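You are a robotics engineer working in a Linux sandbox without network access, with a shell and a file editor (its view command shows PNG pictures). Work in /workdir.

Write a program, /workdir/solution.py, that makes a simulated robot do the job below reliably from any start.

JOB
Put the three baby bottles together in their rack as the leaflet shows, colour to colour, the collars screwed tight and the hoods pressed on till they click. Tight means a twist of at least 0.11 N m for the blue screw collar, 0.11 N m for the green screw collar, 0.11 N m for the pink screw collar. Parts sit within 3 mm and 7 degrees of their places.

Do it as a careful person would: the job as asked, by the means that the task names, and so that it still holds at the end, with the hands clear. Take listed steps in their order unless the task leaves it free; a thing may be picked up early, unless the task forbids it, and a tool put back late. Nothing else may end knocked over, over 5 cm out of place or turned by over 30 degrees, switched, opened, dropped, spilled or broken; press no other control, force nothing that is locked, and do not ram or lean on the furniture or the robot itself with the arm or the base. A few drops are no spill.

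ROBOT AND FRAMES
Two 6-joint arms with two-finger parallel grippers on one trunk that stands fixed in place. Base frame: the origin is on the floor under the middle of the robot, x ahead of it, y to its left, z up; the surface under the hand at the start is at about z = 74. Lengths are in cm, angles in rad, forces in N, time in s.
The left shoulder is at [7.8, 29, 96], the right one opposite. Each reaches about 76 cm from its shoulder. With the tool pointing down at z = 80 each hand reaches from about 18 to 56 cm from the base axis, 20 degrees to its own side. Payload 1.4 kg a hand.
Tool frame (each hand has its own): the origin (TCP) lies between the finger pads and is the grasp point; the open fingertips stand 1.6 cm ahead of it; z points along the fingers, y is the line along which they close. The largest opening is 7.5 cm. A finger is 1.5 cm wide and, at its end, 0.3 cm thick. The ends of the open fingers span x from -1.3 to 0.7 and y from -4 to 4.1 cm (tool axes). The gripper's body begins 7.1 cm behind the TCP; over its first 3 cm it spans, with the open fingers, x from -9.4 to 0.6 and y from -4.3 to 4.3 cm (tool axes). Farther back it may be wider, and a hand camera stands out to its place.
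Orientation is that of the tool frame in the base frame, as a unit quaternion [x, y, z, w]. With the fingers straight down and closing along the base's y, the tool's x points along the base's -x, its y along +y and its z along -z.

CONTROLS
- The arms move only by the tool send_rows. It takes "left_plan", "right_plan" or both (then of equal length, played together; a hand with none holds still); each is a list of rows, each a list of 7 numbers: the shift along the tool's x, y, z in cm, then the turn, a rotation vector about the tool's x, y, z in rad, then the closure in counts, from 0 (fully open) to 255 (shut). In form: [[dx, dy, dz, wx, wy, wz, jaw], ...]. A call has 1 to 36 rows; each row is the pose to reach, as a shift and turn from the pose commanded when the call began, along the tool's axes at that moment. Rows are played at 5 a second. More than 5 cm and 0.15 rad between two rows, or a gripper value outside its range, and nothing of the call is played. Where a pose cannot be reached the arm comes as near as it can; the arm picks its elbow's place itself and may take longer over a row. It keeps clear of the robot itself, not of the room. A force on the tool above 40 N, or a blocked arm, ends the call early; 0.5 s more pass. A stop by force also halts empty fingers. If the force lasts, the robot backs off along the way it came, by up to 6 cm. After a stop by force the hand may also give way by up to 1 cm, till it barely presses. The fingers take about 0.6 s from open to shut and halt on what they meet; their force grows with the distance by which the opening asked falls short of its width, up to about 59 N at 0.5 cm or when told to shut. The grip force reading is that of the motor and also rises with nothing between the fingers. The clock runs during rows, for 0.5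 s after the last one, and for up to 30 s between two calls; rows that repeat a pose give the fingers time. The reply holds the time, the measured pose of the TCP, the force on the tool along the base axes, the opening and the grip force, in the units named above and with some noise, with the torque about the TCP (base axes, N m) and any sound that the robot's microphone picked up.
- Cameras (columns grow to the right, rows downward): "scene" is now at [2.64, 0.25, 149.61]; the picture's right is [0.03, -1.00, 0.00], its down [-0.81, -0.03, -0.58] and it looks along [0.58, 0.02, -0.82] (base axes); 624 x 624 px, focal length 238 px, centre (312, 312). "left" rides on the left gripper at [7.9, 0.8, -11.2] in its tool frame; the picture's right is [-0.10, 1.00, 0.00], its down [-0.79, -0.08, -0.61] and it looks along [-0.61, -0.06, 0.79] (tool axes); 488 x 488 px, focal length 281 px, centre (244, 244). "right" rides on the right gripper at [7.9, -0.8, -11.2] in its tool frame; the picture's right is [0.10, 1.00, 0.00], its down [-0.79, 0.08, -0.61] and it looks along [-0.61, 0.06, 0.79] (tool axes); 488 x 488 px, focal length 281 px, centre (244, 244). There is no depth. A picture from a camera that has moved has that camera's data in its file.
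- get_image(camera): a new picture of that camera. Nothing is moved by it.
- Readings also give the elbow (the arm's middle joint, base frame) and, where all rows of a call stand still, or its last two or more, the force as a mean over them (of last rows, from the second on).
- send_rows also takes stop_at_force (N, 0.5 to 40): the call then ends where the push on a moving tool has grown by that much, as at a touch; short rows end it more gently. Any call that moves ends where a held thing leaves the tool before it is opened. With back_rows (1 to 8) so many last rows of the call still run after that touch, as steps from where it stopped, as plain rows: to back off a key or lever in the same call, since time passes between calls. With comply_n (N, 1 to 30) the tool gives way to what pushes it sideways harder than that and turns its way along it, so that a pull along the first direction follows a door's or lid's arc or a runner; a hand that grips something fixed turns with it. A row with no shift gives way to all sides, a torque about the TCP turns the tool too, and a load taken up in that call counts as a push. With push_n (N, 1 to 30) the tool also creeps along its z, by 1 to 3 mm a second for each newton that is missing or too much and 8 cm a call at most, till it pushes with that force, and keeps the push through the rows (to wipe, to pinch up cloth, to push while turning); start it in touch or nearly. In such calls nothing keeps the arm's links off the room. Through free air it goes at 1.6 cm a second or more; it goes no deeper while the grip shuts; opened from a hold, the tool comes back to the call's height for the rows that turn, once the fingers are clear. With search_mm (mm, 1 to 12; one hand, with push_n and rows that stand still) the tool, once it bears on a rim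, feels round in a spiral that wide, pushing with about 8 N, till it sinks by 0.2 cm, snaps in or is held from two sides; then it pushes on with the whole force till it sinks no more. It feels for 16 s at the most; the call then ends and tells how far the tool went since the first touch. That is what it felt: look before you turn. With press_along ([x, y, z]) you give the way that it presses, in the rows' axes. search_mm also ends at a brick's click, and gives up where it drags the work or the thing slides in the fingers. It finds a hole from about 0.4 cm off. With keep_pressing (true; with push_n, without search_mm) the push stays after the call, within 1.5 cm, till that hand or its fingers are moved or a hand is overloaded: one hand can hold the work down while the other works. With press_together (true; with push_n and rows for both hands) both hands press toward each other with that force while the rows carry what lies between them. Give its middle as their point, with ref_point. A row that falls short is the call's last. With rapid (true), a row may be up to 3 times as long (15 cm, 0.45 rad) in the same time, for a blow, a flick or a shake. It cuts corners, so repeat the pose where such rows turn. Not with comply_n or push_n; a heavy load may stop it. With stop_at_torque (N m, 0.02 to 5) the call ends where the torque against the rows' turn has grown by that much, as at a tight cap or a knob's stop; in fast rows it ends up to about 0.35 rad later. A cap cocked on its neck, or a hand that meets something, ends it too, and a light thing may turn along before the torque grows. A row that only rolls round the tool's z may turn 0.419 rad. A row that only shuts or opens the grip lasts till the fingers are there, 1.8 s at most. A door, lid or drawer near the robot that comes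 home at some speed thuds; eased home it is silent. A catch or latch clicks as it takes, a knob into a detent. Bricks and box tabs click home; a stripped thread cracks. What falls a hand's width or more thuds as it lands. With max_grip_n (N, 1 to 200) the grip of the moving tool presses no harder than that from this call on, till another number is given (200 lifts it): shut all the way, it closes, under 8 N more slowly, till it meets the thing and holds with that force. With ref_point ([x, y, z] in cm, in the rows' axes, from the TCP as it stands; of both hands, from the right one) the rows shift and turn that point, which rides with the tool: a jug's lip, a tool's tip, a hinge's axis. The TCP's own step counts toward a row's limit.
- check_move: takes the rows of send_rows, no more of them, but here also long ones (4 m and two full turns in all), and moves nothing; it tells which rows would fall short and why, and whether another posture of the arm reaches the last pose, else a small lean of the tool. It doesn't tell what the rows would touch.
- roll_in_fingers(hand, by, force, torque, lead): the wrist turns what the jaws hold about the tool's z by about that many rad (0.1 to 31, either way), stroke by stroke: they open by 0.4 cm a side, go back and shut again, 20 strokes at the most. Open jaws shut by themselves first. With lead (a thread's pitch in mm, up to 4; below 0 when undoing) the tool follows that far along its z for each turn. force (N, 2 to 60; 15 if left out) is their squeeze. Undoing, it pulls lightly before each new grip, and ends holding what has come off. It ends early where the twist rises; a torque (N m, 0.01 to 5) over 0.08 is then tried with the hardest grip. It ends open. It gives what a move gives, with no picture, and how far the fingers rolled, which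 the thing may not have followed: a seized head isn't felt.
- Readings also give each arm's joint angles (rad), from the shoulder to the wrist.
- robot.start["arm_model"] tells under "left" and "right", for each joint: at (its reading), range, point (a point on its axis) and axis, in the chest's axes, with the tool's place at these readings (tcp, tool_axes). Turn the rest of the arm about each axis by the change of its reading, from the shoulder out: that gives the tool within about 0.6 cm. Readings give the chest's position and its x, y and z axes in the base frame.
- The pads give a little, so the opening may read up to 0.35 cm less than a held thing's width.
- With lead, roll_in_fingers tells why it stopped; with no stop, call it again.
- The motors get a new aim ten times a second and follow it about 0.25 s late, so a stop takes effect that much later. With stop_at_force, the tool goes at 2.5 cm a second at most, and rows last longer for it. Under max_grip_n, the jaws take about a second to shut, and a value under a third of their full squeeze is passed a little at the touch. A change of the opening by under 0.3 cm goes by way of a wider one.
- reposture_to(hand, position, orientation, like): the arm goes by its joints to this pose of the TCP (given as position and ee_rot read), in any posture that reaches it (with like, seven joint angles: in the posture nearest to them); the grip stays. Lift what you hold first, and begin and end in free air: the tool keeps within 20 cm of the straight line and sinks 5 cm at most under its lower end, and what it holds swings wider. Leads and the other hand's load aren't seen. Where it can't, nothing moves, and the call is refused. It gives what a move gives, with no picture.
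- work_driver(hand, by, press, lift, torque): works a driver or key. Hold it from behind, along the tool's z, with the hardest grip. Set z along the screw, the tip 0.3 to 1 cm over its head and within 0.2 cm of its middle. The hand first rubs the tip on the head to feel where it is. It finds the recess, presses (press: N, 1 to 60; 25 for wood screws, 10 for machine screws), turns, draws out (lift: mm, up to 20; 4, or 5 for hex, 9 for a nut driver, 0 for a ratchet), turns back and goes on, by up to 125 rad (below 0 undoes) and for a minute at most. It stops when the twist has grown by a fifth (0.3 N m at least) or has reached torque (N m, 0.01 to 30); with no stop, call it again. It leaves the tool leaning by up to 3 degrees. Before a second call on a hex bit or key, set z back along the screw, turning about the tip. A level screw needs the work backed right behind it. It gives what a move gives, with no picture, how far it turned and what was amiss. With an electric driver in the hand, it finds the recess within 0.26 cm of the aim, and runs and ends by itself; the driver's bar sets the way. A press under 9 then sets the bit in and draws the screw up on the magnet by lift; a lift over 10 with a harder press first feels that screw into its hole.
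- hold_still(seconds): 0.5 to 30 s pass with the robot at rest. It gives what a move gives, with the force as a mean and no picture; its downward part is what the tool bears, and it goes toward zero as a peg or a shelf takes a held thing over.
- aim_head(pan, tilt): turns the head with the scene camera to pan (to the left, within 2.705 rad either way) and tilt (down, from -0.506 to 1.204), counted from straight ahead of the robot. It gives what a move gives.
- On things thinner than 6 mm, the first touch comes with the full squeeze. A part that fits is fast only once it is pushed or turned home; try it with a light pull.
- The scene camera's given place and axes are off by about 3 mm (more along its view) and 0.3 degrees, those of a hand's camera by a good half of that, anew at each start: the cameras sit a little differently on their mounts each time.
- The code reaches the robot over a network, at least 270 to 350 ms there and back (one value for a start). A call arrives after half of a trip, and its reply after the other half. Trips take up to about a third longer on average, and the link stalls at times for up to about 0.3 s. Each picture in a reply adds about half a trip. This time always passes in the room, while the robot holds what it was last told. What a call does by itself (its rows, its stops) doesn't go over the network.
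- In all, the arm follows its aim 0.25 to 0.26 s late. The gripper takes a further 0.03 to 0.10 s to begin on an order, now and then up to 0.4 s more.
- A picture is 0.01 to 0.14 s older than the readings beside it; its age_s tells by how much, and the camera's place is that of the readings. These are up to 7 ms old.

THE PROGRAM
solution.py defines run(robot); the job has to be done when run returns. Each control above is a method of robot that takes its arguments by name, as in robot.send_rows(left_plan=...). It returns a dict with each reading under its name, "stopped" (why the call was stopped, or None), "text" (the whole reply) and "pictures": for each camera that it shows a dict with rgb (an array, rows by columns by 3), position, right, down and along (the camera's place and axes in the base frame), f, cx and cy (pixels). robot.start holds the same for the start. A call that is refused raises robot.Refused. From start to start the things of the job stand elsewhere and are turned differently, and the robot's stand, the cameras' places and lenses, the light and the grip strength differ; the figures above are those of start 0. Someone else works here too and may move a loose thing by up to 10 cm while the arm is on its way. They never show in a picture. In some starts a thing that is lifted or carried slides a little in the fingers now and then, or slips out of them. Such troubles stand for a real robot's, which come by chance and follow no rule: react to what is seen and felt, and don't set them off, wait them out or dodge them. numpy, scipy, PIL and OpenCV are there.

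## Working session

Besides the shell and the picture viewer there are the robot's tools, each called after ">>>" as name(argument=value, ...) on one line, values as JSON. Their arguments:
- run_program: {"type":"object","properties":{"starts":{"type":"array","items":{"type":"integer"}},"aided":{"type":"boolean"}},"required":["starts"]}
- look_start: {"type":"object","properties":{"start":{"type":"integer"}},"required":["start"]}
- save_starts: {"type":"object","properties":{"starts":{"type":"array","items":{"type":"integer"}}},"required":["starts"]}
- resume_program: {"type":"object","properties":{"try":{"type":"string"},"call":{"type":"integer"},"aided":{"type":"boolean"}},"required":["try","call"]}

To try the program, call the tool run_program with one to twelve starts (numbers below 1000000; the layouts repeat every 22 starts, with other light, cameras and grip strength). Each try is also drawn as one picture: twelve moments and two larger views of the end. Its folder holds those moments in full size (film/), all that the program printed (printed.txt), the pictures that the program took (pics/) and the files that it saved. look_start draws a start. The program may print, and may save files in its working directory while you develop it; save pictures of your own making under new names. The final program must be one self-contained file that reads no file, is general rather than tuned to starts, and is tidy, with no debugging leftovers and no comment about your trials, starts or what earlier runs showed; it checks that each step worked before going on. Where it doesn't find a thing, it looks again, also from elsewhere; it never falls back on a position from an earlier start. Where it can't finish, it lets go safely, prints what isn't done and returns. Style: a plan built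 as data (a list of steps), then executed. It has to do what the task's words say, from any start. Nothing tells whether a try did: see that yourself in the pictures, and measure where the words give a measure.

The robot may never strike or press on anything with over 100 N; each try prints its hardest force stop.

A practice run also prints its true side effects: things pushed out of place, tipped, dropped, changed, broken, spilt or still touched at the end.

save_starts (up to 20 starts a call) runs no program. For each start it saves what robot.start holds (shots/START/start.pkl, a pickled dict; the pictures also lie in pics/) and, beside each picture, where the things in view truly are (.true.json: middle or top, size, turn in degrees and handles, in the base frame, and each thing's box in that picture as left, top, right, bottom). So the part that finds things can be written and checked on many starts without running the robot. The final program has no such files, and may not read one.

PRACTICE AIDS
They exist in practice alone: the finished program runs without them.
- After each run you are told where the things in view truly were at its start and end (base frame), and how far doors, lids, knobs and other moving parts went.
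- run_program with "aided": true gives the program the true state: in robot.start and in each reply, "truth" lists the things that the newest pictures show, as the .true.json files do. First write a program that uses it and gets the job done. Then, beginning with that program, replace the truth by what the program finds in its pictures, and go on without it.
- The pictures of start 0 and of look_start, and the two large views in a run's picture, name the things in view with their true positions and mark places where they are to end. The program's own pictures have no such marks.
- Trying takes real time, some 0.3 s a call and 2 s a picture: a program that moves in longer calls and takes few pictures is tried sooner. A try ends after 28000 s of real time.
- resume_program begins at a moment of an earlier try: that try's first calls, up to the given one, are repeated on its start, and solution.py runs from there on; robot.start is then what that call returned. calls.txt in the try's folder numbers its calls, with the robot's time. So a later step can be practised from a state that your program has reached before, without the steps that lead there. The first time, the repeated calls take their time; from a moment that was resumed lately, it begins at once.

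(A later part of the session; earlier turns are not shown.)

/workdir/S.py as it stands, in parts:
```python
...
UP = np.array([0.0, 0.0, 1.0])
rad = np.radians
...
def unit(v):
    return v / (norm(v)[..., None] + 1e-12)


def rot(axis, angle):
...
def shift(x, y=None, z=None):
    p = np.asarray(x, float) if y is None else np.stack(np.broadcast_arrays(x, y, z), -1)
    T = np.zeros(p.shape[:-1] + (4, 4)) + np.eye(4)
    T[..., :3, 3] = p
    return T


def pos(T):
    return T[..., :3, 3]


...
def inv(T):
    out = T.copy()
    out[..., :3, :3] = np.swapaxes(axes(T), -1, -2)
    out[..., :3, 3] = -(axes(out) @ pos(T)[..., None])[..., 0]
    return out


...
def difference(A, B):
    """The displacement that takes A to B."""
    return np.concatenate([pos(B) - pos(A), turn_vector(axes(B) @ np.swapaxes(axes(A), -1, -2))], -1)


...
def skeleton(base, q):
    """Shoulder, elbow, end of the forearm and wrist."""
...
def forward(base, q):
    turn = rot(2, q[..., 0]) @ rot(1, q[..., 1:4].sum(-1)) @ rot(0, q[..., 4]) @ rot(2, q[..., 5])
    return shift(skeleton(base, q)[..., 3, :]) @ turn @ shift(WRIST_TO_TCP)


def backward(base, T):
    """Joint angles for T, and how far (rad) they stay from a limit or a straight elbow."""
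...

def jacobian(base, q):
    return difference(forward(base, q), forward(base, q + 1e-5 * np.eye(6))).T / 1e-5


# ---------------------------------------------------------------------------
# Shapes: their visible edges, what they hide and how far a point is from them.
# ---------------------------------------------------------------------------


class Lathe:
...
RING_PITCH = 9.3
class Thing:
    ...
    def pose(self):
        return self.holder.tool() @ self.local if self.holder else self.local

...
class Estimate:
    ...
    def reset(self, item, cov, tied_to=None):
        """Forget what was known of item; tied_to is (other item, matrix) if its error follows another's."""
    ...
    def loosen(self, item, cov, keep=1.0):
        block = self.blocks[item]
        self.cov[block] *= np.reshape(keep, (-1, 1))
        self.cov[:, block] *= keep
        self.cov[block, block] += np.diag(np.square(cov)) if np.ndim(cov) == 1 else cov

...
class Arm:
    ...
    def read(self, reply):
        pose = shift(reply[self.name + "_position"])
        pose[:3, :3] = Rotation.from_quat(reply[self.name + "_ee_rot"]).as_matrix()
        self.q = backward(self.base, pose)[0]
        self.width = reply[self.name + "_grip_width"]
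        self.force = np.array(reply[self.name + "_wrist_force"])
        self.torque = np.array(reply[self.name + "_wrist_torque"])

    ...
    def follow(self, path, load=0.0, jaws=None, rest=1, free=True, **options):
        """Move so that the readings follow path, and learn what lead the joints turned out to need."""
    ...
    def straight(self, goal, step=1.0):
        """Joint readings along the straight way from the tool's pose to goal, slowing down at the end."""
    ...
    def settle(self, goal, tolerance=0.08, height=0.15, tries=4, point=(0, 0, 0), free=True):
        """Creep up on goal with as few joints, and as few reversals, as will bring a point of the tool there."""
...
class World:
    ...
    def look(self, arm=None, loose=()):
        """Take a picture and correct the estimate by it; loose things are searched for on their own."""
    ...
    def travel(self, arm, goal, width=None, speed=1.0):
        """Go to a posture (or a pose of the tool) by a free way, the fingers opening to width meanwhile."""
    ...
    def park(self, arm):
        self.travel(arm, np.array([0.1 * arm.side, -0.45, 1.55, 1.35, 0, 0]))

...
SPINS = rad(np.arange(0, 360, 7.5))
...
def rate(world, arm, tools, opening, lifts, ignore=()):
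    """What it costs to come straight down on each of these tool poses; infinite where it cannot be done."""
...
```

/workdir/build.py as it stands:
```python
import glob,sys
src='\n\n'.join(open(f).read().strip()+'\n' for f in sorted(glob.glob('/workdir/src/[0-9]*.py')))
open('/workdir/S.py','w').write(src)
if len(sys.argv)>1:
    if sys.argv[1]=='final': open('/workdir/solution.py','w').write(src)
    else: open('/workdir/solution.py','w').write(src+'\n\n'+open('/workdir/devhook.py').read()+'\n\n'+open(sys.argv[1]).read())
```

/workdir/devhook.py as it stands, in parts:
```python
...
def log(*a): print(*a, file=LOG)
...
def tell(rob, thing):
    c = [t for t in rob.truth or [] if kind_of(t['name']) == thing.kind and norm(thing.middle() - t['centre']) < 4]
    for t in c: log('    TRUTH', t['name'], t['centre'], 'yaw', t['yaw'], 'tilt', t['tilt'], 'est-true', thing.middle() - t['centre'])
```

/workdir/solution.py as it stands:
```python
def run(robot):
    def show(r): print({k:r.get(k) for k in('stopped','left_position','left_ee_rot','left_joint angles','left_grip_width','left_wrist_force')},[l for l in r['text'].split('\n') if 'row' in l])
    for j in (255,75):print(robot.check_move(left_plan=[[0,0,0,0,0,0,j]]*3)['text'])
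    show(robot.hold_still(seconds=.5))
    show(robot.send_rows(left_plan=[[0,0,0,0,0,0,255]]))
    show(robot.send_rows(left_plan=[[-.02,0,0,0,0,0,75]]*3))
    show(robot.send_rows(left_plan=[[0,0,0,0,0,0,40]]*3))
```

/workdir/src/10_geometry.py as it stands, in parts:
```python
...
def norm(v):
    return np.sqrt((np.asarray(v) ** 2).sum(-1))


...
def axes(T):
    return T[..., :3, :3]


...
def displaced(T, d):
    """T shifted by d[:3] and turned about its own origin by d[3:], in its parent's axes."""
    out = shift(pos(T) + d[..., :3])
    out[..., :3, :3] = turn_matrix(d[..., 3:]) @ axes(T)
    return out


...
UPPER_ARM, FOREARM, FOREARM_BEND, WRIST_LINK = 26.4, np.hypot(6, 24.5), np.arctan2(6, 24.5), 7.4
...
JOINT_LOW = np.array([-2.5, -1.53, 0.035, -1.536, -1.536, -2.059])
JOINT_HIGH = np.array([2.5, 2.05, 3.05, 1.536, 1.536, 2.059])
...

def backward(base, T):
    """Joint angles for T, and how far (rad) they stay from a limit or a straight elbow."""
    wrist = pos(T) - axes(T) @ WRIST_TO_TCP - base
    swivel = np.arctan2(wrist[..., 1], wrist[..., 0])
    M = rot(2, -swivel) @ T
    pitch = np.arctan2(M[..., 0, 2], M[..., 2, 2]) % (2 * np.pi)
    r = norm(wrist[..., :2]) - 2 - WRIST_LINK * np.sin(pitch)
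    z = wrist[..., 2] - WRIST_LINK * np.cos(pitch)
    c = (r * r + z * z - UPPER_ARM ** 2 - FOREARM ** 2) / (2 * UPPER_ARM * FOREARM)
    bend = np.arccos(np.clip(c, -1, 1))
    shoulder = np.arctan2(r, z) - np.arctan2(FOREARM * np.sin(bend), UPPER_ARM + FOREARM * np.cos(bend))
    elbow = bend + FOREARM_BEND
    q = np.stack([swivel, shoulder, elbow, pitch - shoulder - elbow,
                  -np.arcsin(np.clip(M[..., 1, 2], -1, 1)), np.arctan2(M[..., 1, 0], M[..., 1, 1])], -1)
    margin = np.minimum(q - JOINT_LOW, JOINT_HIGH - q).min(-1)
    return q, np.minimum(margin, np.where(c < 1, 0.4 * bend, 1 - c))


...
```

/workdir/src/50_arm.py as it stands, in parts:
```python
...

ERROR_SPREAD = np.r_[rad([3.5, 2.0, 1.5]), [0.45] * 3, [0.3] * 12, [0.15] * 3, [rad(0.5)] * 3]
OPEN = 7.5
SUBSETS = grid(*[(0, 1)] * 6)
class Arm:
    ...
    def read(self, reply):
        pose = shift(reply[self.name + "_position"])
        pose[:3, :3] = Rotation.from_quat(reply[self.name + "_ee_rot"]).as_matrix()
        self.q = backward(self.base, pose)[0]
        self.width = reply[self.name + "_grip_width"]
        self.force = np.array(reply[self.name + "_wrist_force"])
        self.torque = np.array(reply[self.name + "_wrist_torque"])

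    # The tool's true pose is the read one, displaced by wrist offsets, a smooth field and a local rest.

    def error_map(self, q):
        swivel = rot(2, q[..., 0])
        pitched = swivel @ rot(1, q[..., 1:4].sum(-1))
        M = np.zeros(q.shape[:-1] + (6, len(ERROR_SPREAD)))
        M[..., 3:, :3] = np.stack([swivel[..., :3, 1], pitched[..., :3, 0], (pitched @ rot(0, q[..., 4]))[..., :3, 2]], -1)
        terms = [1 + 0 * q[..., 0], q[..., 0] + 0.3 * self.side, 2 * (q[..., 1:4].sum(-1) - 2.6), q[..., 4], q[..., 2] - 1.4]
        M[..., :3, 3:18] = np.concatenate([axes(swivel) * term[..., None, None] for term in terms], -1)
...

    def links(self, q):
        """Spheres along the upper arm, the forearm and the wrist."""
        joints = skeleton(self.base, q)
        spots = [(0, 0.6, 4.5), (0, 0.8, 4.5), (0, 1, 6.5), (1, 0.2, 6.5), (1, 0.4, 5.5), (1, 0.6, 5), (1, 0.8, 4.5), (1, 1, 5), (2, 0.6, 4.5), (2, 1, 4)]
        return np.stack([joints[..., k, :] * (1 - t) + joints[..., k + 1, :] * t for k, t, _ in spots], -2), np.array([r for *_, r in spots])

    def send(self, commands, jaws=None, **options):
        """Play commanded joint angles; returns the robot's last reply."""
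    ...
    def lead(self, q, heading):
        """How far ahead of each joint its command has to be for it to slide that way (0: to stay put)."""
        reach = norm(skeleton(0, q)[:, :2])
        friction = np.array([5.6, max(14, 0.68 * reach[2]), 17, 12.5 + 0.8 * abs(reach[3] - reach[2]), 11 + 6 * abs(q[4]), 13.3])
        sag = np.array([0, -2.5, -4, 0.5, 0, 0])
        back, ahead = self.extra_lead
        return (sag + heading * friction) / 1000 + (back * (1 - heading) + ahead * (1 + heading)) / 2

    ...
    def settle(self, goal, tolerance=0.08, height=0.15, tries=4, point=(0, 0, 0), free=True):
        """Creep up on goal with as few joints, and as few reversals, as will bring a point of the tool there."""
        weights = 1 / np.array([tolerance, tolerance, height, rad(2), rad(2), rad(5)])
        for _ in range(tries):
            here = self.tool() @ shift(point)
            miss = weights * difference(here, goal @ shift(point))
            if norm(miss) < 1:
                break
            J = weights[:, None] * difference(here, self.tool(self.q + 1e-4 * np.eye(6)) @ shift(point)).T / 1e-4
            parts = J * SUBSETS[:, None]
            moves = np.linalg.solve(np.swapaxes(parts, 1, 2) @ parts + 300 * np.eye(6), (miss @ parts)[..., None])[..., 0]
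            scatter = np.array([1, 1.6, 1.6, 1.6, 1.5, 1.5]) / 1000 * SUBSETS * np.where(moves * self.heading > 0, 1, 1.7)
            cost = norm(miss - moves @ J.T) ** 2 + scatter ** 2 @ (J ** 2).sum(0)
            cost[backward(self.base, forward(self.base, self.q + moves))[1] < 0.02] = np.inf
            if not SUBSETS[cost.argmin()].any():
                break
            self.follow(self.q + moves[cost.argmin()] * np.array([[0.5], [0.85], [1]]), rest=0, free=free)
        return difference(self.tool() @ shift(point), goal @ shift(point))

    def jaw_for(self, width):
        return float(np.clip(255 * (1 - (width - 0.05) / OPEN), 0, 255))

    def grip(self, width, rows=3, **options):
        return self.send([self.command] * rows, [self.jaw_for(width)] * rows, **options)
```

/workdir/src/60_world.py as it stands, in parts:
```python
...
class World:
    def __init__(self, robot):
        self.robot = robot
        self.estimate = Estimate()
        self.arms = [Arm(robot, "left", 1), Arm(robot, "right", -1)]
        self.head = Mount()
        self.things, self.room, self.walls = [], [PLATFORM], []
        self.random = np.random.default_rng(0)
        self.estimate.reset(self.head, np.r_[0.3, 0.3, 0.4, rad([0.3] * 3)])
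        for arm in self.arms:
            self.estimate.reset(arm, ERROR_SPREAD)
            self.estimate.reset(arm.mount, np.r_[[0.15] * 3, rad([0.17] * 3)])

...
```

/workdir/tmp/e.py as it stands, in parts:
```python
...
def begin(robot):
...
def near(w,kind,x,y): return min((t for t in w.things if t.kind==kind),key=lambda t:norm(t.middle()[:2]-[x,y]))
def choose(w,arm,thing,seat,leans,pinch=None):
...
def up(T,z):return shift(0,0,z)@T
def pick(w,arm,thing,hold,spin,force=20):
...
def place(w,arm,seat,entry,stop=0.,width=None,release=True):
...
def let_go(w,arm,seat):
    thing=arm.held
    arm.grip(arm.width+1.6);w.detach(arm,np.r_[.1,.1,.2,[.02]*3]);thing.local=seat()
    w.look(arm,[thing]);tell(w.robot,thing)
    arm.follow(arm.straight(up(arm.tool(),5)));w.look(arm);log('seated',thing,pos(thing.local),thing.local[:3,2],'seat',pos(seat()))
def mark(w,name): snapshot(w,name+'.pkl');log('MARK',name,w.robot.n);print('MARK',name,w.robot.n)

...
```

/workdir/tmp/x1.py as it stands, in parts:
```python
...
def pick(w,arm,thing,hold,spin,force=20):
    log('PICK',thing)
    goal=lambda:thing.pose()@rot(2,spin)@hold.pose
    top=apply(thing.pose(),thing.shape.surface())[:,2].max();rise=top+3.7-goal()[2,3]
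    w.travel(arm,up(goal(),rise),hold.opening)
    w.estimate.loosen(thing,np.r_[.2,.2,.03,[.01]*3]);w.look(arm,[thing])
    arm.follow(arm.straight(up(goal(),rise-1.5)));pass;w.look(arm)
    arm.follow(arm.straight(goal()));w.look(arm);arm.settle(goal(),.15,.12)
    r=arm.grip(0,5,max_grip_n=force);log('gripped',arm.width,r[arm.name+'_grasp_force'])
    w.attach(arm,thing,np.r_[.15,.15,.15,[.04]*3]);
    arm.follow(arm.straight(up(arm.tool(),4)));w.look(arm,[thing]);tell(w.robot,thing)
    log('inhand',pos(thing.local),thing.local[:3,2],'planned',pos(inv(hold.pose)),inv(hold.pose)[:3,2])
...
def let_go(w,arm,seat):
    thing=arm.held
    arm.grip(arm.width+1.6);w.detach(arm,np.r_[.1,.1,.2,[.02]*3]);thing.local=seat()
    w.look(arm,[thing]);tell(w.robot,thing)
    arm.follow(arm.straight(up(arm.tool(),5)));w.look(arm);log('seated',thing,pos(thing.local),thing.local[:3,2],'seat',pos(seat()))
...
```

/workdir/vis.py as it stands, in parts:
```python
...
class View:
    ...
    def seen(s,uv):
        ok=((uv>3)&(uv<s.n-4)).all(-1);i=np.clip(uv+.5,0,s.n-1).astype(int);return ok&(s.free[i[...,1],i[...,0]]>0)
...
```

```bash
cd /workdir && cat tmp/e3.py; python3 tmp/e3.py 2>&1 | tail -40; du -sh tmp runs; ls -laS tmp | head -5; df -h /workdir | tail -1
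```

```text
import sys; sys.path.insert(0,'/workdir')
from ba import *
import S
from scipy.optimize import least_squares
scenes=pickle.load(open('tmp/scenes2.pkl','rb'))
def grav(q):
    sk=S.skeleton(0,q);T=S.forward(0,q);com=S.pos(T@S.shift(-4.4,0,-11));u=np.stack([np.cos(q[:,0]),np.sin(q[:,0]),0*q[:,0]],1)
    r=(sk*u[:,None]).sum(-1);c=(com*u).sum(1);ax5=(S.rot(2,q[:,0])@S.rot(1,q[:,1:4].sum(1)))[:,:3,0]
    g5=-np.cross(ax5,com-sk[:,3])[:,2]
    return np.stack([0*c,(c-2+r[:,1]-2+r[:,2]-2)/100,(c-r[:,1]+.8*(r[:,2]-r[:,1]))/50,(c-r[:,2])/8,g5/8,0*c],1)
for si in range(4):
  for h in SG:
    views,B=scenes[si];Q=[];T=[]
    for v in views:
        if v.cam==h and v.np>190:
            p=np.array(v.read[h+'_position']);Rt=Ro.from_quat(v.read[h+'_ee_rot']).as_matrix();dR=v.R@v.R0.T
            Q.append(ik(h,p,Rt)[0]);X=S.shift(v.c+dR@(p-v.c0));X[:3,:3]=dR@Rt;T.append(X)
    Q=np.array(Q);T=np.array(T)
    if len(Q)<9:continue
    G=grav(Q);W=np.array([1]*3+[20.]*3)
    def mA(x):return S.forward(BASE[h],Q+x[:6])@S.shift(x[6:9]*.1)
    def mB(x):return S.forward(BASE[h],Q+x[:6]+G*x[9:15])@S.shift(x[6:9]*.1)
    def mC(x):return S.forward(BASE[h],Q+x[:6]+G*x[9:15])@S.shift(x[6:9]*30)
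    def mD(x):
        X=S.forward(BASE[h],Q+np.r_[0,0,0,x[3:6]]);X[:,:3,3]=S.pos(S.forward(BASE[h],Q+G*x[9:15]))+S.axes(S.rot(2,Q[:,0]))@x[6:9]*10;return X
    print(si,h,len(Q))
    for n,m in(('const',mA),('+flex',mB),('+tool',mC),('wrist',mD)):
        o=least_squares(lambda x:np.r_[(S.difference(m(x),T)*W).ravel(),x*1.],np.zeros(15),loss='soft_l1',f_scale=.2);e=S.difference(m(o.x),T)
        print('  ',n,'med cm',np.median(S.norm(e[:,:3])).round(2),'deg',np.degrees(np.median(S.norm(e[:,3:]))).round(2),np.degrees(o.x[:6]).round(1),(o.x[6:9]*30).round(1) if n=='+tool' else '',np.degrees(o.x[10:14]).round(1))
0 left 17
   const med cm 0.67 deg 1.24 [ 0.4  4.2 -5.6  6.5 -0.6  0.7]  [0. 0. 0. 0.]
   +flex med cm 0.54 deg 1.02 [ 0.4  7.4  0.   5.6 -0.5  0.7]  [-3.3 -6.1  2.8 -1.2]
   +tool med cm 0.45 deg 0.99 [ 0.1  5.7 -0.7  4.4 -0.6  0.4] [-0.7  0.4 -0.3] [-2.4 -2.8  1.9  1.3]
   wrist med cm 0.36 deg 1.19 [ 0.   0.   0.   5.6 -0.9  0.4]  [ 0.3  0.5  1.5 -4.2]
0 right 15
   const med cm 0.34 deg 0.3 [ 0.8 -2.4  3.5 -3.9  1.2 -0.5]  [0. 0. 0. 0.]
   +flex med cm 0.29 deg 0.29 [ 0.8 -4.1  2.4 -4.1  1.2 -0.5]  [ 1.8  1.2  0.2 -0.2]
   +tool med cm 0.25 deg 0.27 [ 0.9 -4.5  3.8 -3.2  1.2 -0.5] [ 0.4 -0.   0.6] [ 2.2 -1.7  1.1 -0.8]
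   wrist med cm 0.29 deg 0.24 [ 0.   0.   0.  -3.   0.9 -1.3]  [ 0.3 -1.2  0.2  0.7]
1 left 17
   const med cm 0.29 deg 0.41 [ 0.2  1.1 -0.9  1.5 -0.3  2.7]  [0. 0. 0. 0.]
   +flex med cm 0.24 deg 0.39 [ 0.2  1.5 -5.3  1.6 -0.3  2.7]  [-0.5  4.6 -0.3  0.9]
   +tool med cm 0.24 deg 0.42 [ 0.1  1.9 -5.2  2.  -0.4  2.5] [0.2 0.1 0.1] [-0.7  3.6  0.1  0.6]
   wrist med cm 0.29 deg 0.39 [ 0.   0.   0.   1.8 -0.5  2.5]  [0.1 1.9 0.3 1.4]
1 right 14
   const med cm 0.24 deg 0.25 [ 0.4 -1.6  2.3 -1.9 -0.1 -2.5]  [0. 0. 0. 0.]
   +flex med cm 0.2 deg 0.31 [ 0.4 -2.8  3.4 -2.1 -0.1 -2.5]  [ 1.4 -1.   0.4  1.4]
   +tool med cm 0.2 deg 0.26 [ 0.2 -2.7  3.3 -1.5 -0.2 -2.7] [0.3 0.2 0.3] [ 1.5 -2.2  0.9  0.6]
   wrist med cm 0.22 deg 0.25 [ 0.   0.   0.  -1.3 -0.2 -2.9]  [ 0.4 -0.8  0.6  2.7]
2 left 14
   const med cm 0.42 deg 0.8 [ 0.5  0.9 -1.   2.2  0.1  0.1]  [0. 0. 0. 0.]
   +flex med cm 0.3 deg 0.78 [ 0.5  2.1 -8.3  2.1  0.   0. ]  [-1.2  7.5  0.2  0.9]
   +tool med cm 0.27 deg 0.78 [ 0.3  1.6 -8.1  1.6  0.  -0.1] [-0.3  0.2 -0.2] [-0.9  8.3 -0.2  1.8]
   wrist med cm 0.24 deg 0.89 [ 0.   0.   0.   2.3 -0.2 -0.4]  [-0.5  2.7  1.7 -0. ]
2 right 9
   const med cm 0.26 deg 0.47 [ 0.6 -1.   1.2  0.3  1.6  0.2]  [0. 0. 0. 0.]
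   +flex med cm 0.22 deg 0.61 [ 0.6 -1.5 -3.7  0.   1.6  0.3]  [0.5 5.  0.6 1.4]
   +tool med cm 0.21 deg 0.57 [ 0.8 -0.7 -3.6 -0.2  1.7  0.5] [ 0.  -0.2 -0.3] [ 0.1  5.  -0.   0.4]
   wrist med cm 0.2 deg 0.52 [ 0.   0.   0.   0.5  1.5 -0.3]  [-0.2  0.2  1.6  1.6]
3 left 13
   const med cm 0.42 deg 0.37 [ 0.4  1.9 -2.6  3.2  0.5  6.8]  [0. 0. 0. 0.]
   +flex med cm 0.33 deg 0.37 [ 0.4  3.  -5.5  3.2  0.5  6.7]  [-1.1  2.9  0.1  1. ]
   +tool med cm 0.33 deg 0.42 [ 0.2  3.4 -4.8  3.1  0.5  6.6] [ 0.1  0.1 -0.1] [-1.3  2.   0.2  0.6]
   wrist med cm 0.35 deg 0.46 [0.  0.  0.  2.6 0.3 6.4]  [ 0.2  2.5 -0.7  0. ]
3 right 12
   const med cm 0.18 deg 0.29 [-0.5  0.8 -0.6  1.2 -0.5 -0.8]  [0. 0. 0. 0.]
   +flex med cm 0.17 deg 0.29 [-0.5  1.1 -0.9  1.2 -0.5 -0.8]  [-0.4  0.3  0.   1.1]
   +tool med cm 0.17 deg 0.27 [-0.6  0.9 -1.   1.1 -0.6 -0.9] [-0.2  0.1 -0. ] [-0.4  0.9 -0.1  1.8]
   wrist med cm 0.2 deg 0.28 [ 0.   0.   0.   1.4 -0.4 -0.3]  [ 0.   1.2 -0.2 -0.6]
990M	tmp
274M	runs
total 1013488
-rw-r--r-- 1 agent agent 511806586 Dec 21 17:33 scenes2.pkl
-rw-r--r-- 1 agent agent 511806558 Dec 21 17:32 scenes.pkl
-rw-r--r-- 1 agent agent   2835977 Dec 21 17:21 b.png
-rw-r--r-- 1 agent agent   2736959 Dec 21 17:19 m2.png
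/dev/vda        252G  2.7G   79G   4% /
```

```bash
cd /workdir && rm tmp/scenes.pkl && python3 - <<'EOF'
import re
s=open('src/10_geometry.py').read()
s=s[:s.index('def jacobian')]+'''def jacobian(base, q):
    """How the tool shifts and turns with each joint."""
    T, swivel = forward(base, q), rot(2, q[..., 0])
    pitched = swivel @ rot(1, q[..., 1:4].sum(-1))
    spins = np.stack([swivel[..., :3, 2]] + [swivel[..., :3, 1]] * 3 + [pitched[..., :3, 0], T[..., :3, 2]], -2)
    points = skeleton(base, q)[..., [0, 0, 1, 2, 3, 3], :]
    points[..., 0, :] = base
    return np.swapaxes(np.concatenate([np.cross(spins, pos(T)[..., None, :] - points), spins], -1), -1, -2)
'''
open('src/10_geometry.py','w').write(s)
EOF
python3 build.py && python3 - <<'EOF'
from S import *
np.set_printoptions(precision=2,suppress=True,linewidth=200)
D=rad(np.array([[0.4,4.2,-5.6,6.5,-0.6,0.7],[0.8,-2.4,3.5,-3.9,1.2,-0.5],[0.2,1.1,-0.9,1.5,-0.3,2.7],[0.4,-1.6,2.3,-1.9,-0.1,-2.5],[0.5,0.9,-1.0,2.2,0.1,0.1],[0.6,-1.0,1.2,0.3,1.6,0.2],[0.4,1.9,-2.6,3.2,0.5,6.8],[-0.5,0.8,-0.6,1.2,-0.5,-0.8]]))
b=np.array([6.,30,96])
q=np.array([.1,.3,1.4,1.,.3,.5]);print(abs(jacobian(b,q)-difference(forward(b,q),forward(b,q+1e-6*np.eye(6))).T/1e-6).max())
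for r in (30,40,50):
  for z in (80,90,100):
    for t in (0,20,45):
      q,m=backward(b,shift(6+r,30,z)@rot(1,np.pi-rad(t)))
      if m>0:print(r,z,t,q,np.sqrt(((D@jacobian(b,q)[:3].T)**2).mean(0)))
EOF
```

```text
2.084627411491624e-05
30 80 0 [ 0.    0.49  1.98  0.68 -0.    0.  ] [0.36 0.32 0.11]
30 80 20 [ 0.    0.23  2.36  0.21 -0.    0.  ] [0.38 0.32 0.21]
30 80 45 [ 0.    0.08  2.81 -0.53 -0.    0.  ] [0.48 0.32 0.56]
30 90 0 [ 0.    0.32  1.78  1.05 -0.    0.  ] [0.34 0.32 0.21]
30 90 20 [ 0.    0.    2.14  0.65 -0.    0.  ] [0.34 0.32 0.18]
30 90 45 [ 0.   -0.33  2.59  0.1  -0.    0.  ] [0.34 0.32 0.25]
30 100 0 [ 0.    0.28  1.42  1.44 -0.    0.  ] [0.35 0.32 0.25]
30 100 20 [ 0.   -0.05  1.79  1.05 -0.    0.  ] [0.34 0.32 0.23]
30 100 45 [ 0.   -0.43  2.24  0.55 -0.    0.  ] [0.27 0.32 0.28]
40 80 0 [ 0.    0.82  1.4   0.92 -0.    0.  ] [0.43 0.37 0.26]
40 80 20 [ 0.    0.53  1.9   0.36 -0.    0.  ] [0.36 0.37 0.43]
40 80 45 [ 0.    0.37  2.4  -0.41 -0.    0.  ] [0.42 0.37 0.78]
40 90 0 [ 0.    0.71  1.18  1.25 -0.    0.  ] [0.43 0.37 0.19]
40 90 20 [ 0.    0.37  1.7   0.72 -0.    0.  ] [0.34 0.37 0.27]
40 90 45 [ 0.    0.08  2.24  0.04 -0.    0.  ] [0.38 0.37 0.47]
40 100 20 [ 0.    0.34  1.34  1.11 -0.    0.  ] [0.36 0.37 0.25]
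40 100 45 [ 0.   -0.04  1.94  0.45 -0.    0.  ] [0.3  0.37 0.36]
50 80 20 [ 0.    0.88  1.29  0.62 -0.    0.  ] [0.46 0.44 0.64]
50 80 45 [ 0.    0.63  1.93 -0.2  -0.    0.  ] [0.33 0.44 0.95]
50 90 20 [ 0.    0.79  1.05  0.96 -0.    0.  ] [0.47 0.44 0.56]
50 90 45 [ 0.    0.43  1.79  0.14 -0.    0.  ] [0.32 0.44 0.74]
50 100 45 [ 0.    0.34  1.5   0.52 -0.    0.  ] [0.28 0.44 0.66]
```

```bash
cd /workdir && python3 - <<'EOF'
s=open('src/50_arm.py').read()
a=s.index('ERROR_SPREAD =');b=s.index('OPEN = 7.5')
s=s[:a]+'''ERROR_SPREAD = np.r_[rad([0.7, 4, 5, 5, 1.0, 3.5]), [0.2] * 15, [0.15] * 3, [rad(0.5)] * 3]
'''+s[b:]
a=s.index("    # The tool's true pose");b=s.index('    def links')
s=s[:a]+'''    # The tool's true pose follows from offsets of the joints, a smooth field and a local rest.

    def error_prior(self):
        """The offsets of the joints mostly turn the tool: in the usual posture they shift it little."""
        cov = np.diag(ERROR_SPREAD ** 2)
        link = np.pad(jacobian(self.base, np.array([0, 0.3, 1.75, 1.05, 0, 0]))[:3], ((0, 0), (0, len(cov) - 6)))
        return cov - cov @ link.T @ np.linalg.solve(link @ cov @ link.T + 0.4 ** 2 * np.eye(3), link @ cov)

    def field(self, q):
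        M = np.zeros(q.shape[:-1] + (6, len(ERROR_SPREAD) - 6))
        terms = [1 + 0 * q[..., 0], q[..., 0] + 0.3 * self.side, 2 * (q[..., 1:4].sum(-1) - 2.6), q[..., 4], q[..., 2] - 1.4]
        M[..., :3, :-6] = np.concatenate([axes(rot(2, q[..., 0])) * term[..., None, None] for term in terms], -1)
        M[..., -6:] = np.eye(6)
        return M

    def error_map(self, q):
        return np.concatenate([jacobian(self.base, q + self.error[:6]), self.field(q)], -1)

    def nudge(self, d):
        self.error = self.error + d

    def age(self, estimate):
        """The local rest holds only near the posture where it was seen."""
        moved = difference(forward(self.base, self.seen_at), forward(self.base, self.q))
        keep = np.ones(len(self.error))
        keep[-6:] = np.exp(-(0.3 + norm(moved[:3]) + 20 * norm(moved[3:])) / 25)
        self.error = self.error * keep
        estimate.loosen(self, ERROR_SPREAD * np.sqrt(1 - keep ** 2), keep)
        self.seen_at = self.q

    def tool(self, q=None):
        q = self.q if q is None else q
        return displaced(forward(self.base, q + self.error[:6]), self.field(q) @ self.error[6:])

    def solve(self, T):
        """The joint readings at which the tool truly is at T, and their margin."""
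        q, margin = backward(self.base, T)
        for _ in range(2):
            q, margin = backward(self.base, displaced(T, -self.field(q) @ self.error[6:]))
            q = q - self.error[:6]
        return q, np.minimum(margin, slack(q))

'''+s[b:]
s=s.replace("joints = skeleton(self.base, q)\n        spots","joints = skeleton(self.base, q + self.error[:6])\n        spots")
s=s.replace("cost[backward(self.base, forward(self.base, self.q + moves))[1] < 0.02] = np.inf","cost[slack(self.q + moves) < 0.02] = np.inf")
a=s.index("    def grip(")
s=s[:a]+'''    def close(self, force):
        """Shut the fingers on whatever lies between them."""
        return self.send([self.command] * 2, [255] * 2, max_grip_n=force)

    def open(self, width):
        """Open the fingers where the hand stands; the robot then takes the measured pose for its command."""
        self.send([self.q])
        self.command = self.q
        self.heading = np.zeros(6)
        return self.send([self.command] * 2, [self.jaw_for(width)] * 2)
'''
s=s.replace("abs(reach[3] - reach[2])","abs(reach[3] - reach[2])")
open('src/50_arm.py','w').write(s)
s=open('src/10_geometry.py').read()
s=s.replace('''    margin = np.minimum(q - JOINT_LOW, JOINT_HIGH - q).min(-1)
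    return q, np.minimum(margin, np.where(c < 1, 0.4 * bend, 1 - c))
''','''    return q, np.where(c < 1, slack(q), 1 - c)
''').replace('''def backward(base, T):
    """Joint angles for T, and how far (rad) they stay from a limit or a straight elbow."""''','''def slack(q):
    """How far (rad) the joints stay from a limit or a straight elbow."""
    return np.minimum(np.minimum(q - JOINT_LOW, JOINT_HIGH - q).min(-1), 0.4 * (q[..., 2] - FOREARM_BEND))


def backward(base, T):
    """Joint angles for T and their slack, which is negative out of reach."""''')
open('src/10_geometry.py','w').write(s)
s=open('src/60_world.py').read()
s=s.replace("self.estimate.reset(arm, ERROR_SPREAD)","self.estimate.reset(arm, arm.error_prior())")
open('src/60_world.py','w').write(s)
s=open('tmp/x1.py').read()
s=s.replace("r=arm.grip(0,5,max_grip_n=force)","r=arm.close(force)").replace("arm.grip(arm.width+1.6)","arm.open(arm.width+1.6)")
open('tmp/x1.py','w').write(s)
EOF
cat runs/010_start0/log.txt | head -60
```

```text
choose tube 6.437543910911648 lean 80.0 w 4.05 spin 270.0
PICK tube
  #30 t=53.6 l 12r at [36.92 39.76 82.06] miss [-0.08  0.11 -0.09] dq [ 2  6 -5  4 -3  8] F [ 0.1 -1.3  2.6] T [-0.04  0.03 -0.06] w 5.81
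  #31 LOOK q=0.82 n=556 l dp [-0.   -1.11 -0.08] dw [-1.7  3.4 -1. ] tube:[-0.11  0.05 -0.  ]/1d s0.71
  #32 t=56.5 l 4r at [36.74 39.55 80.44] miss [ 0.03 -0.22 -0.2 ] dq [-4  9 -3  1  4 -1] F [ 7.6  2.9 -3. ] T [ 0.06  0.13 -0.1 ] w 5.81
  #33 LOOK q=0.81 n=588 l dp [-0.02 -0.09 -0.3 ] dw [0.  0.6 0.2]
  #34 t=59.4 l 6r at [36.65 39.79 77.06] miss [-0.04  0.02 -0.08] dq [ 1  3 -1  1  0  4] F [ 1.1 -0.9  3. ] T [0.01 0.09 0.07] w 5.81
  #35 LOOK q=0.76 n=546 l dp [ 0.11 -0.02  0.2 ] dw [-0.2 -0.   0.1]
  #36 t=61.6 l 3r at [36.74 39.77 77.23] miss [0.04 0.03 0.09] dq [ 0 -4  2 -2  0  0] F [-0.2 -1.9  3.2] T [-0.03  0.04  0.01] w 5.81
gripped 3.81 13.3
  #38 t=67.1 l 7r at [36.79 39.69 81.25] miss [ 0.05 -0.05  0.07] dq [-1  1 -4  5  2 -1] F [ 0.4 -0.5 -4.7] T [ 0.07 -0.06  0.01] w 3.78
  #39 LOOK q=0.95 n=471 l dp [-0.06  0.01 -0.22] dw [-0.   0.2  0.2] tube:[ 0.   -0.27  0.11]/2d s0.93
    TRUTH vent tube [36.0, 36.5, 79.8] yaw 156.0 tilt 79 est-true [-0.14  0.09 -0.14]
inhand [ 7.66 -0.24  2.04] [-0.99  0.03 -0.16] planned [ 7.68 -0.    1.85] [-0.98  0.   -0.17]
PLACE tube
cost 2.4295786875665657
  #40 t=73.4 l 22r at [ 50.01 -11.    94.44] miss [-0.64 -0.11 -0.55] dq [-7 -4 17  3  4 -6] F [ 0.5 -0.3  2.7] T [0.02 0.18 0.01] w 3.78
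  #41 LOOK q=0.88 n=233 l dp [-0.12 -0.07 -0.09] dw [-0.   0.1 -0.1] tube:[-0.14 -0.01 -0.09]/0d s0.68
  #42 t=75.9 l 4r at [ 51.02 -11.03  94.5 ] miss [ 0.32 -0.08  1.67] dq [  2 -11  -1 -43   1   0] F [-5.8  5.7  3.7] T [ 0.02  0.15 -0.04] w 3.8
  #43 LOOK q=0.00 n=226 l dp [-0.  0. -0.] dw [ 0. -0. -0.] tube:[-0.   -0.01 -0.01]/0d s0.55
  #44 t=78.0 l 3r at [ 50.99 -11.06  94.39] miss [ 0.23 -0.17  1.64] dq [ -1 -10   0 -47  -4   4] F [-6.4  4.8  5.2] T [ 0.12 -0.05 -0.08] w 3.8
  #45 t=79.5 l 3r at [ 51.04 -11.07  94.33] miss [ 0.29 -0.17  1.58] dq [  1  -7  -2 -49   1   1] F [-5.8  4.2  5.1] T [ 0.06 -0.05 -0.08] w 3.8
  #46 t=81.0 l 3r at [ 51.06 -11.08  94.3 ] miss [ 0.28 -0.19  1.54] dq [ -1  -5  -1 -50  -5   0] F [-4.9  4.4  6.2] T [ 0.08 -0.08 -0.09] w 3.8
  #47 t=82.4 l 3r at [ 50.57 -10.79  90.93] miss [-0.23  0.1  -1.83] dq [ 0 23  0 22  0 -8] F [-4.5  3.9  2.4] T [-0.05 -0.11 -0.05] w 3.76
  #48 LOOK q=0.38 n=299 l dp [ 0.73  0.02 -1.47] dw [-1.3 -1.6 -0.6] tube:[-0.    0.   -0.01]/0d s0.61
    TRUTH vent tube [52.8, -10.3, 85.4] yaw 8.0 tilt 3 est-true [-1.08 -1.    0.78]
  #49 t=86.6 l 12r at [ 51.05 -11.25  86.45] miss [ 0.37 -0.3   0.79] dq [  1   3 -13 -21   2  -4] F [0.8 0.7 5.4] T [ 0.03  0.14 -0.02] w 3.76
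  #50 LOOK q=0.31 n=376 l dp [0.15 0.03 0.04] dw [-0.1 -0.1  0.6] tube:[-0.    0.   -0.01]/0d s0.60
    TRUTH vent tube [53.0, -10.7, 82.6] yaw 8.0 tilt 0 est-true [-1.24 -1.13  0.67]
  #51 t=89.0 !!  left hand out of reach, approached as far as the arm can: row 1 (row 1: the arm can't take that pose from this posture; short by 0.0 cm and 0.07 rad)
  #52 LOOK q=0.42 n=421 l dp [ 0.16  0.09 -0.14] dw [-0.2  0.1 -0.4] tube:[-0.18 -0.08  0.28]/3d s0.72
    TRUTH vent tube [52.3, -10.9, 82.3] yaw 31.0 tilt 8 est-true [-1.47 -0.75 -0.73]
  #53 t=92.8 l 8r at [ 51.29 -10.59  91.55] miss [-0.12  0.51  0.  ] dq [   5   12   50 -123    2   -2] F [ 2.  -1.6 -4. ] T [-0.02 -0.16  0.07] w 5.27
  #54 LOOK q=0.46 n=316 l dp [0.13 0.06 0.08] dw [ 0.2 -0.2 -0. ]
seated tube [ 50.98 -11.56  77.1 ] [-0.04 -0.02  1.  ] seat [ 51.23 -11.46  76.79]
MARK tube 54
choose insert 2.8702851970772696 lean 40.0 w 2.2 spin 345.0
PICK insert
  #55 t=97.5 l 10r at [42.22 20.67 77.93] miss [-0.02  0.04 -2.27] dq [  26   84   59 -179   51  -17] F [ 4.9 -1.3 -5.2] T [-0.01 -0.11 -0.12] w 3.97
  #56 LOOK q=0.58 n=848 l dp [ 0.43  0.56 -0.47] dw [ 0.5  1.5 -0.1] insert:[-0.02 -0.37 -0.03]/0d s0.89
  #57 t=100.4 l 4r at [43.55 19.85 78.11] miss [ 1.32 -0.41 -0.56] dq [  19   60   13 -143   45  -15] F [ 4.4 -0.1 -0.4] T [ 0.05  0.07 -0.12] w 3.97
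  #58 LOOK q=0.55 n=921 l dp [ 0.1   0.18 -0.02] dw [0.1 0.1 0.1]
  #59 t=103.2 l 4r at [44.36 19.35 78.01] miss [ 2.12 -0.9   0.69] dq [   3   36    8 -161   25  -13] F [-0.6  1.6  4.3] T [-0.03  0.03 -0.06] w 3.97
  #60 LOOK q=0.64 n=906 l dp [0.09 0.05 0.08] dw [0.  0.1 0.3]
  #61 t=105.6 l 3r at [44.54 19.51 77.88] miss [ 2.3  -0.74  0.48] dq [   4   51    7 -181   17  -12] F [2.2 0.1 1.3] T [-0.11 -0.09 -0.02] w 3.97
  #62 t=107.0 l 3r at [44.67 19.53 77.97] miss [ 2.45 -0.72  0.57] dq [   1   52    1 -177   10   -4] F [ 1.4 -0.5  1.6] T [-0.07 -0.06  0.02] w 3.97
  #63 t=108.5 l 3r at [44.61 19.63 77.7 ] miss [ 2.39 -0.63  0.29] dq [   1   61    0 -180    7    3] F [ 1.8 -1.5  0.6] T [-0.03 -0.14  0.12] w 3.97
  #64 t=110.0 l 3r at [44.43 19.49 77.58] miss [ 2.21 -0.75  0.18] dq [   0   63    5 -184   15    1] F [ 2.5 -1.6 -1.2] T [-0.05 -0.11  0.07] w 3.97
gripped 0.0 45.3
  #66 t=116.3 l 7r at [45.45 19.57 80.75] miss [ 1.3   0.01 -0.62] dq [  12   68   28 -178   13    3] F [ 1.3 -0.8 -5.9] T [-0.01 -0.12  0.01] w 0.0
  #67 LOOK q=0.70 n=750 l dp [-0.18  0.23 -0.09] dw [0.2 0.6 0.1] insert:[-0.04 -0.4   0.  ]/2d s0.38
    TRUTH vent insert [42.9, 20.4, 75.7] yaw 146.0 tilt 0 est-true [ 1.1  -0.61  3.15]
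inhand [ 2.79 -0.24  0.83] [-0.73 -0.06 -0.68] planned [ 1.12 -0.    2.39] [-0.64  0.   -0.77]
MARK ins0 67
PLACE insert
cost 0.7391417324254353
  #68 t=120.7 l 11r at [ 50.83 -12.62  90.26] miss [-0.86 -0.12 -0.82] dq [ -13  -55  158 -153   -3   -9] F [ 1.2 -0.5  2.1] T [ 0.08  0.09 -0.05] w 0.0
  #69 LOOK q=0.43 n=580 l dp [ 0.48  0.13 -0.47] dw [ 1.9 -0.8  0.2] insert:[-0.05  0.06  0.  ]/0d s0.47
  #70 t=123.2 l 3r at [ 50.97 -12.62  88.94] miss [-0.62 -0.1  -0.1 ] dq [  -4  -45  114 -118   19    3] F [-5.8  5.3  0.6] T [ 0.06 -0.05  0.  ] w 0.0
  #71 LOOK q=0.41 n=631 l dp [ 0.06  0.09 -0.03] dw [ 0.1 -0.1 -0.1] insert:[ 0.01  0.01 -0.02]/0d s0.57
```

```bash
cd /workdir && cat >> tmp/x1.py <<'EOF'
def place_tube(w,arm,seat):
    thing=arm.held;log('PLACE',thing);width=arm.width
    c=rate(w,arm,seat()@rot(2,SPINS)@inv(thing.local),width+1.2,(1.2,2,4,10));spin=SPINS[c.argmin()];log('cost',c.min())
    goal=lambda:seat()@rot(2,spin)@inv(thing.local)
    back=-unit(goal()[:3,2]*[1,1,0])
    w.travel(arm,shift(back*7+UP*8)@goal());w.estimate.loosen(thing,np.r_[.05,.05,.05,[.01]*3]);w.look(arm,[thing]);tell(w.robot,thing)
    arm.follow(arm.straight(shift(back*5+UP*9.3)@goal(),2));arm.follow(arm.straight(up(goal(),9.1)));w.look(arm);tell(w.robot,thing)
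    arm.settle(up(goal(),9.1),.3,.4,point=pos(thing.local))
    arm.follow(arm.straight(up(goal(),4)));w.look(arm);tell(w.robot,thing)
    arm.settle(up(goal(),4),.1,.4,point=pos(thing.local))
    arm.follow(arm.straight(up(goal(),1.1),.5),free=False);w.look(arm);tell(w.robot,thing)
    let_go(w,arm,seat)
EOF
cat tmp/x1.py > tmp/e.py; cat >> tmp/e.py <<'EOF'
def run(robot):
    rob,w=begin(robot);L,R=w.arms
    b=near(w,'bottle',37.7,-3.5);seat=lambda:w.rack.pose()@shift(0,-RING_PITCH,.8)
    pick(w,R,b,*choose(w,R,b,seat(),range(0,60,10)));place(w,R,seat,2.0,.2);w.park(R);mark(w,'bottle')
    t=near(w,'tube',36,36.6);seat=lambda:b.pose()@shift(0,0,2.0)
    pick(w,L,t,*choose(w,L,t,seat(),range(-80,100,10)));place_tube(w,L,seat);mark(w,'tube')
    i=near(w,'insert',42.9,20.4);seat=lambda:t.pose()@shift(0,0,8.07)
    pick(w,L,i,*choose(w,L,i,seat(),range(0,60,10)),force=12);mark(w,'ins0');place(w,L,seat,.85,0);mark(w,'ins')
EOF
python3 build.py tmp/e.py
```

```text
(no output)
```

>>> run_program(starts=[0], aided=true)

```text
start 0: the program ran to its end; ended at 136 s after 81 calls; force stops 0; side effects: none; picture: runs/013_start0/film.png
truly, at the start (base frame, cm): blue baby bottle middle [49.1, 46.9, 78.9], turned -101.0 degrees; vent tube middle [47.9, 34.0, 76.1], turned 148.0 degrees; vent insert middle [42.9, 20.4, 75.7], turned 146.0 degrees; bottle teat middle [45.8, -20.5, 77.1], turned -33.0 degrees; green baby bottle middle [76.5, 29.6, 78.9], turned -33.0 degrees; vent tube middle [36.0, 36.6, 76.0], turned 159.0 degrees; vent insert middle [35.5, 19.9, 75.7], turned 39.0 degrees; bottle teat middle [36.2, -40.1, 77.1], turned 78.0 degrees; pink baby bottle middle [37.7, -3.5, 78.9], turned -147.0 degrees; vent tube middle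 [33.4, 42.5, 75.3], turned 111.0 degrees; vent insert middle [53.8, 26.1, 75.7], turned 56.0 degrees; bottle teat middle [62.0, -7.3, 76.3], turned 125.0 degrees; blue screw collar middle [45.6, -51.4, 75.3], turned 6.0 degrees; blue teat hood middle [45.3, -41.1, 77.2], turned -123.0 degrees; green screw collar middle [46.6, -31.8, 76.1], turned 138.0 degrees; green teat hood middle [62.2, -35.2, 77.2], turned -79.0 degrees
truly, at the end (base frame, cm): blue baby bottle middle [49.1, 46.9, 78.9], turned -101.0 degrees; vent insert middle [51.2, -11.3, 85.8], turned 124.0 degrees; bottle teat middle [45.8, -20.5, 77.1], turned -33.0 degrees; green baby bottle middle [76.5, 29.6, 78.9], turned -33.0 degrees; vent tube middle [51.2, -11.3, 81.3], turned 10.0 degrees; vent insert middle [35.5, 19.9, 75.7], turned 39.0 degrees; bottle teat middle [36.2, -40.1, 77.1], turned 78.0 degrees; pink baby bottle middle [51.2, -11.4, 79.7], turned -162.0 degrees; vent tube middle [33.4, 42.5, 75.3], turned 111.0 degrees; bottle teat middle [62.0, -7.3, 76.3], turned 125.0 degrees; blue screw collar middle [45.6, -51.4, 75.3], turned 6.0 degrees; blue teat hood middle [45.3, -41.1, 77.2], turned -123.0 degrees; green screw collar middle [46.6, -31.8, 76.1], turned 138.0 degrees; green teat hood middle [62.2, -35.2, 77.2], turned -79.0 degrees; pink screw collar middle [39.2, -12.3, 75.3], turned 66.0 degrees; pink teat hood middle [74.5, -55.2, 76.4], turned -82.0 degrees
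MARK bottle 32
MARK tube 59
MARK ins0 68
MARK ins 81
```

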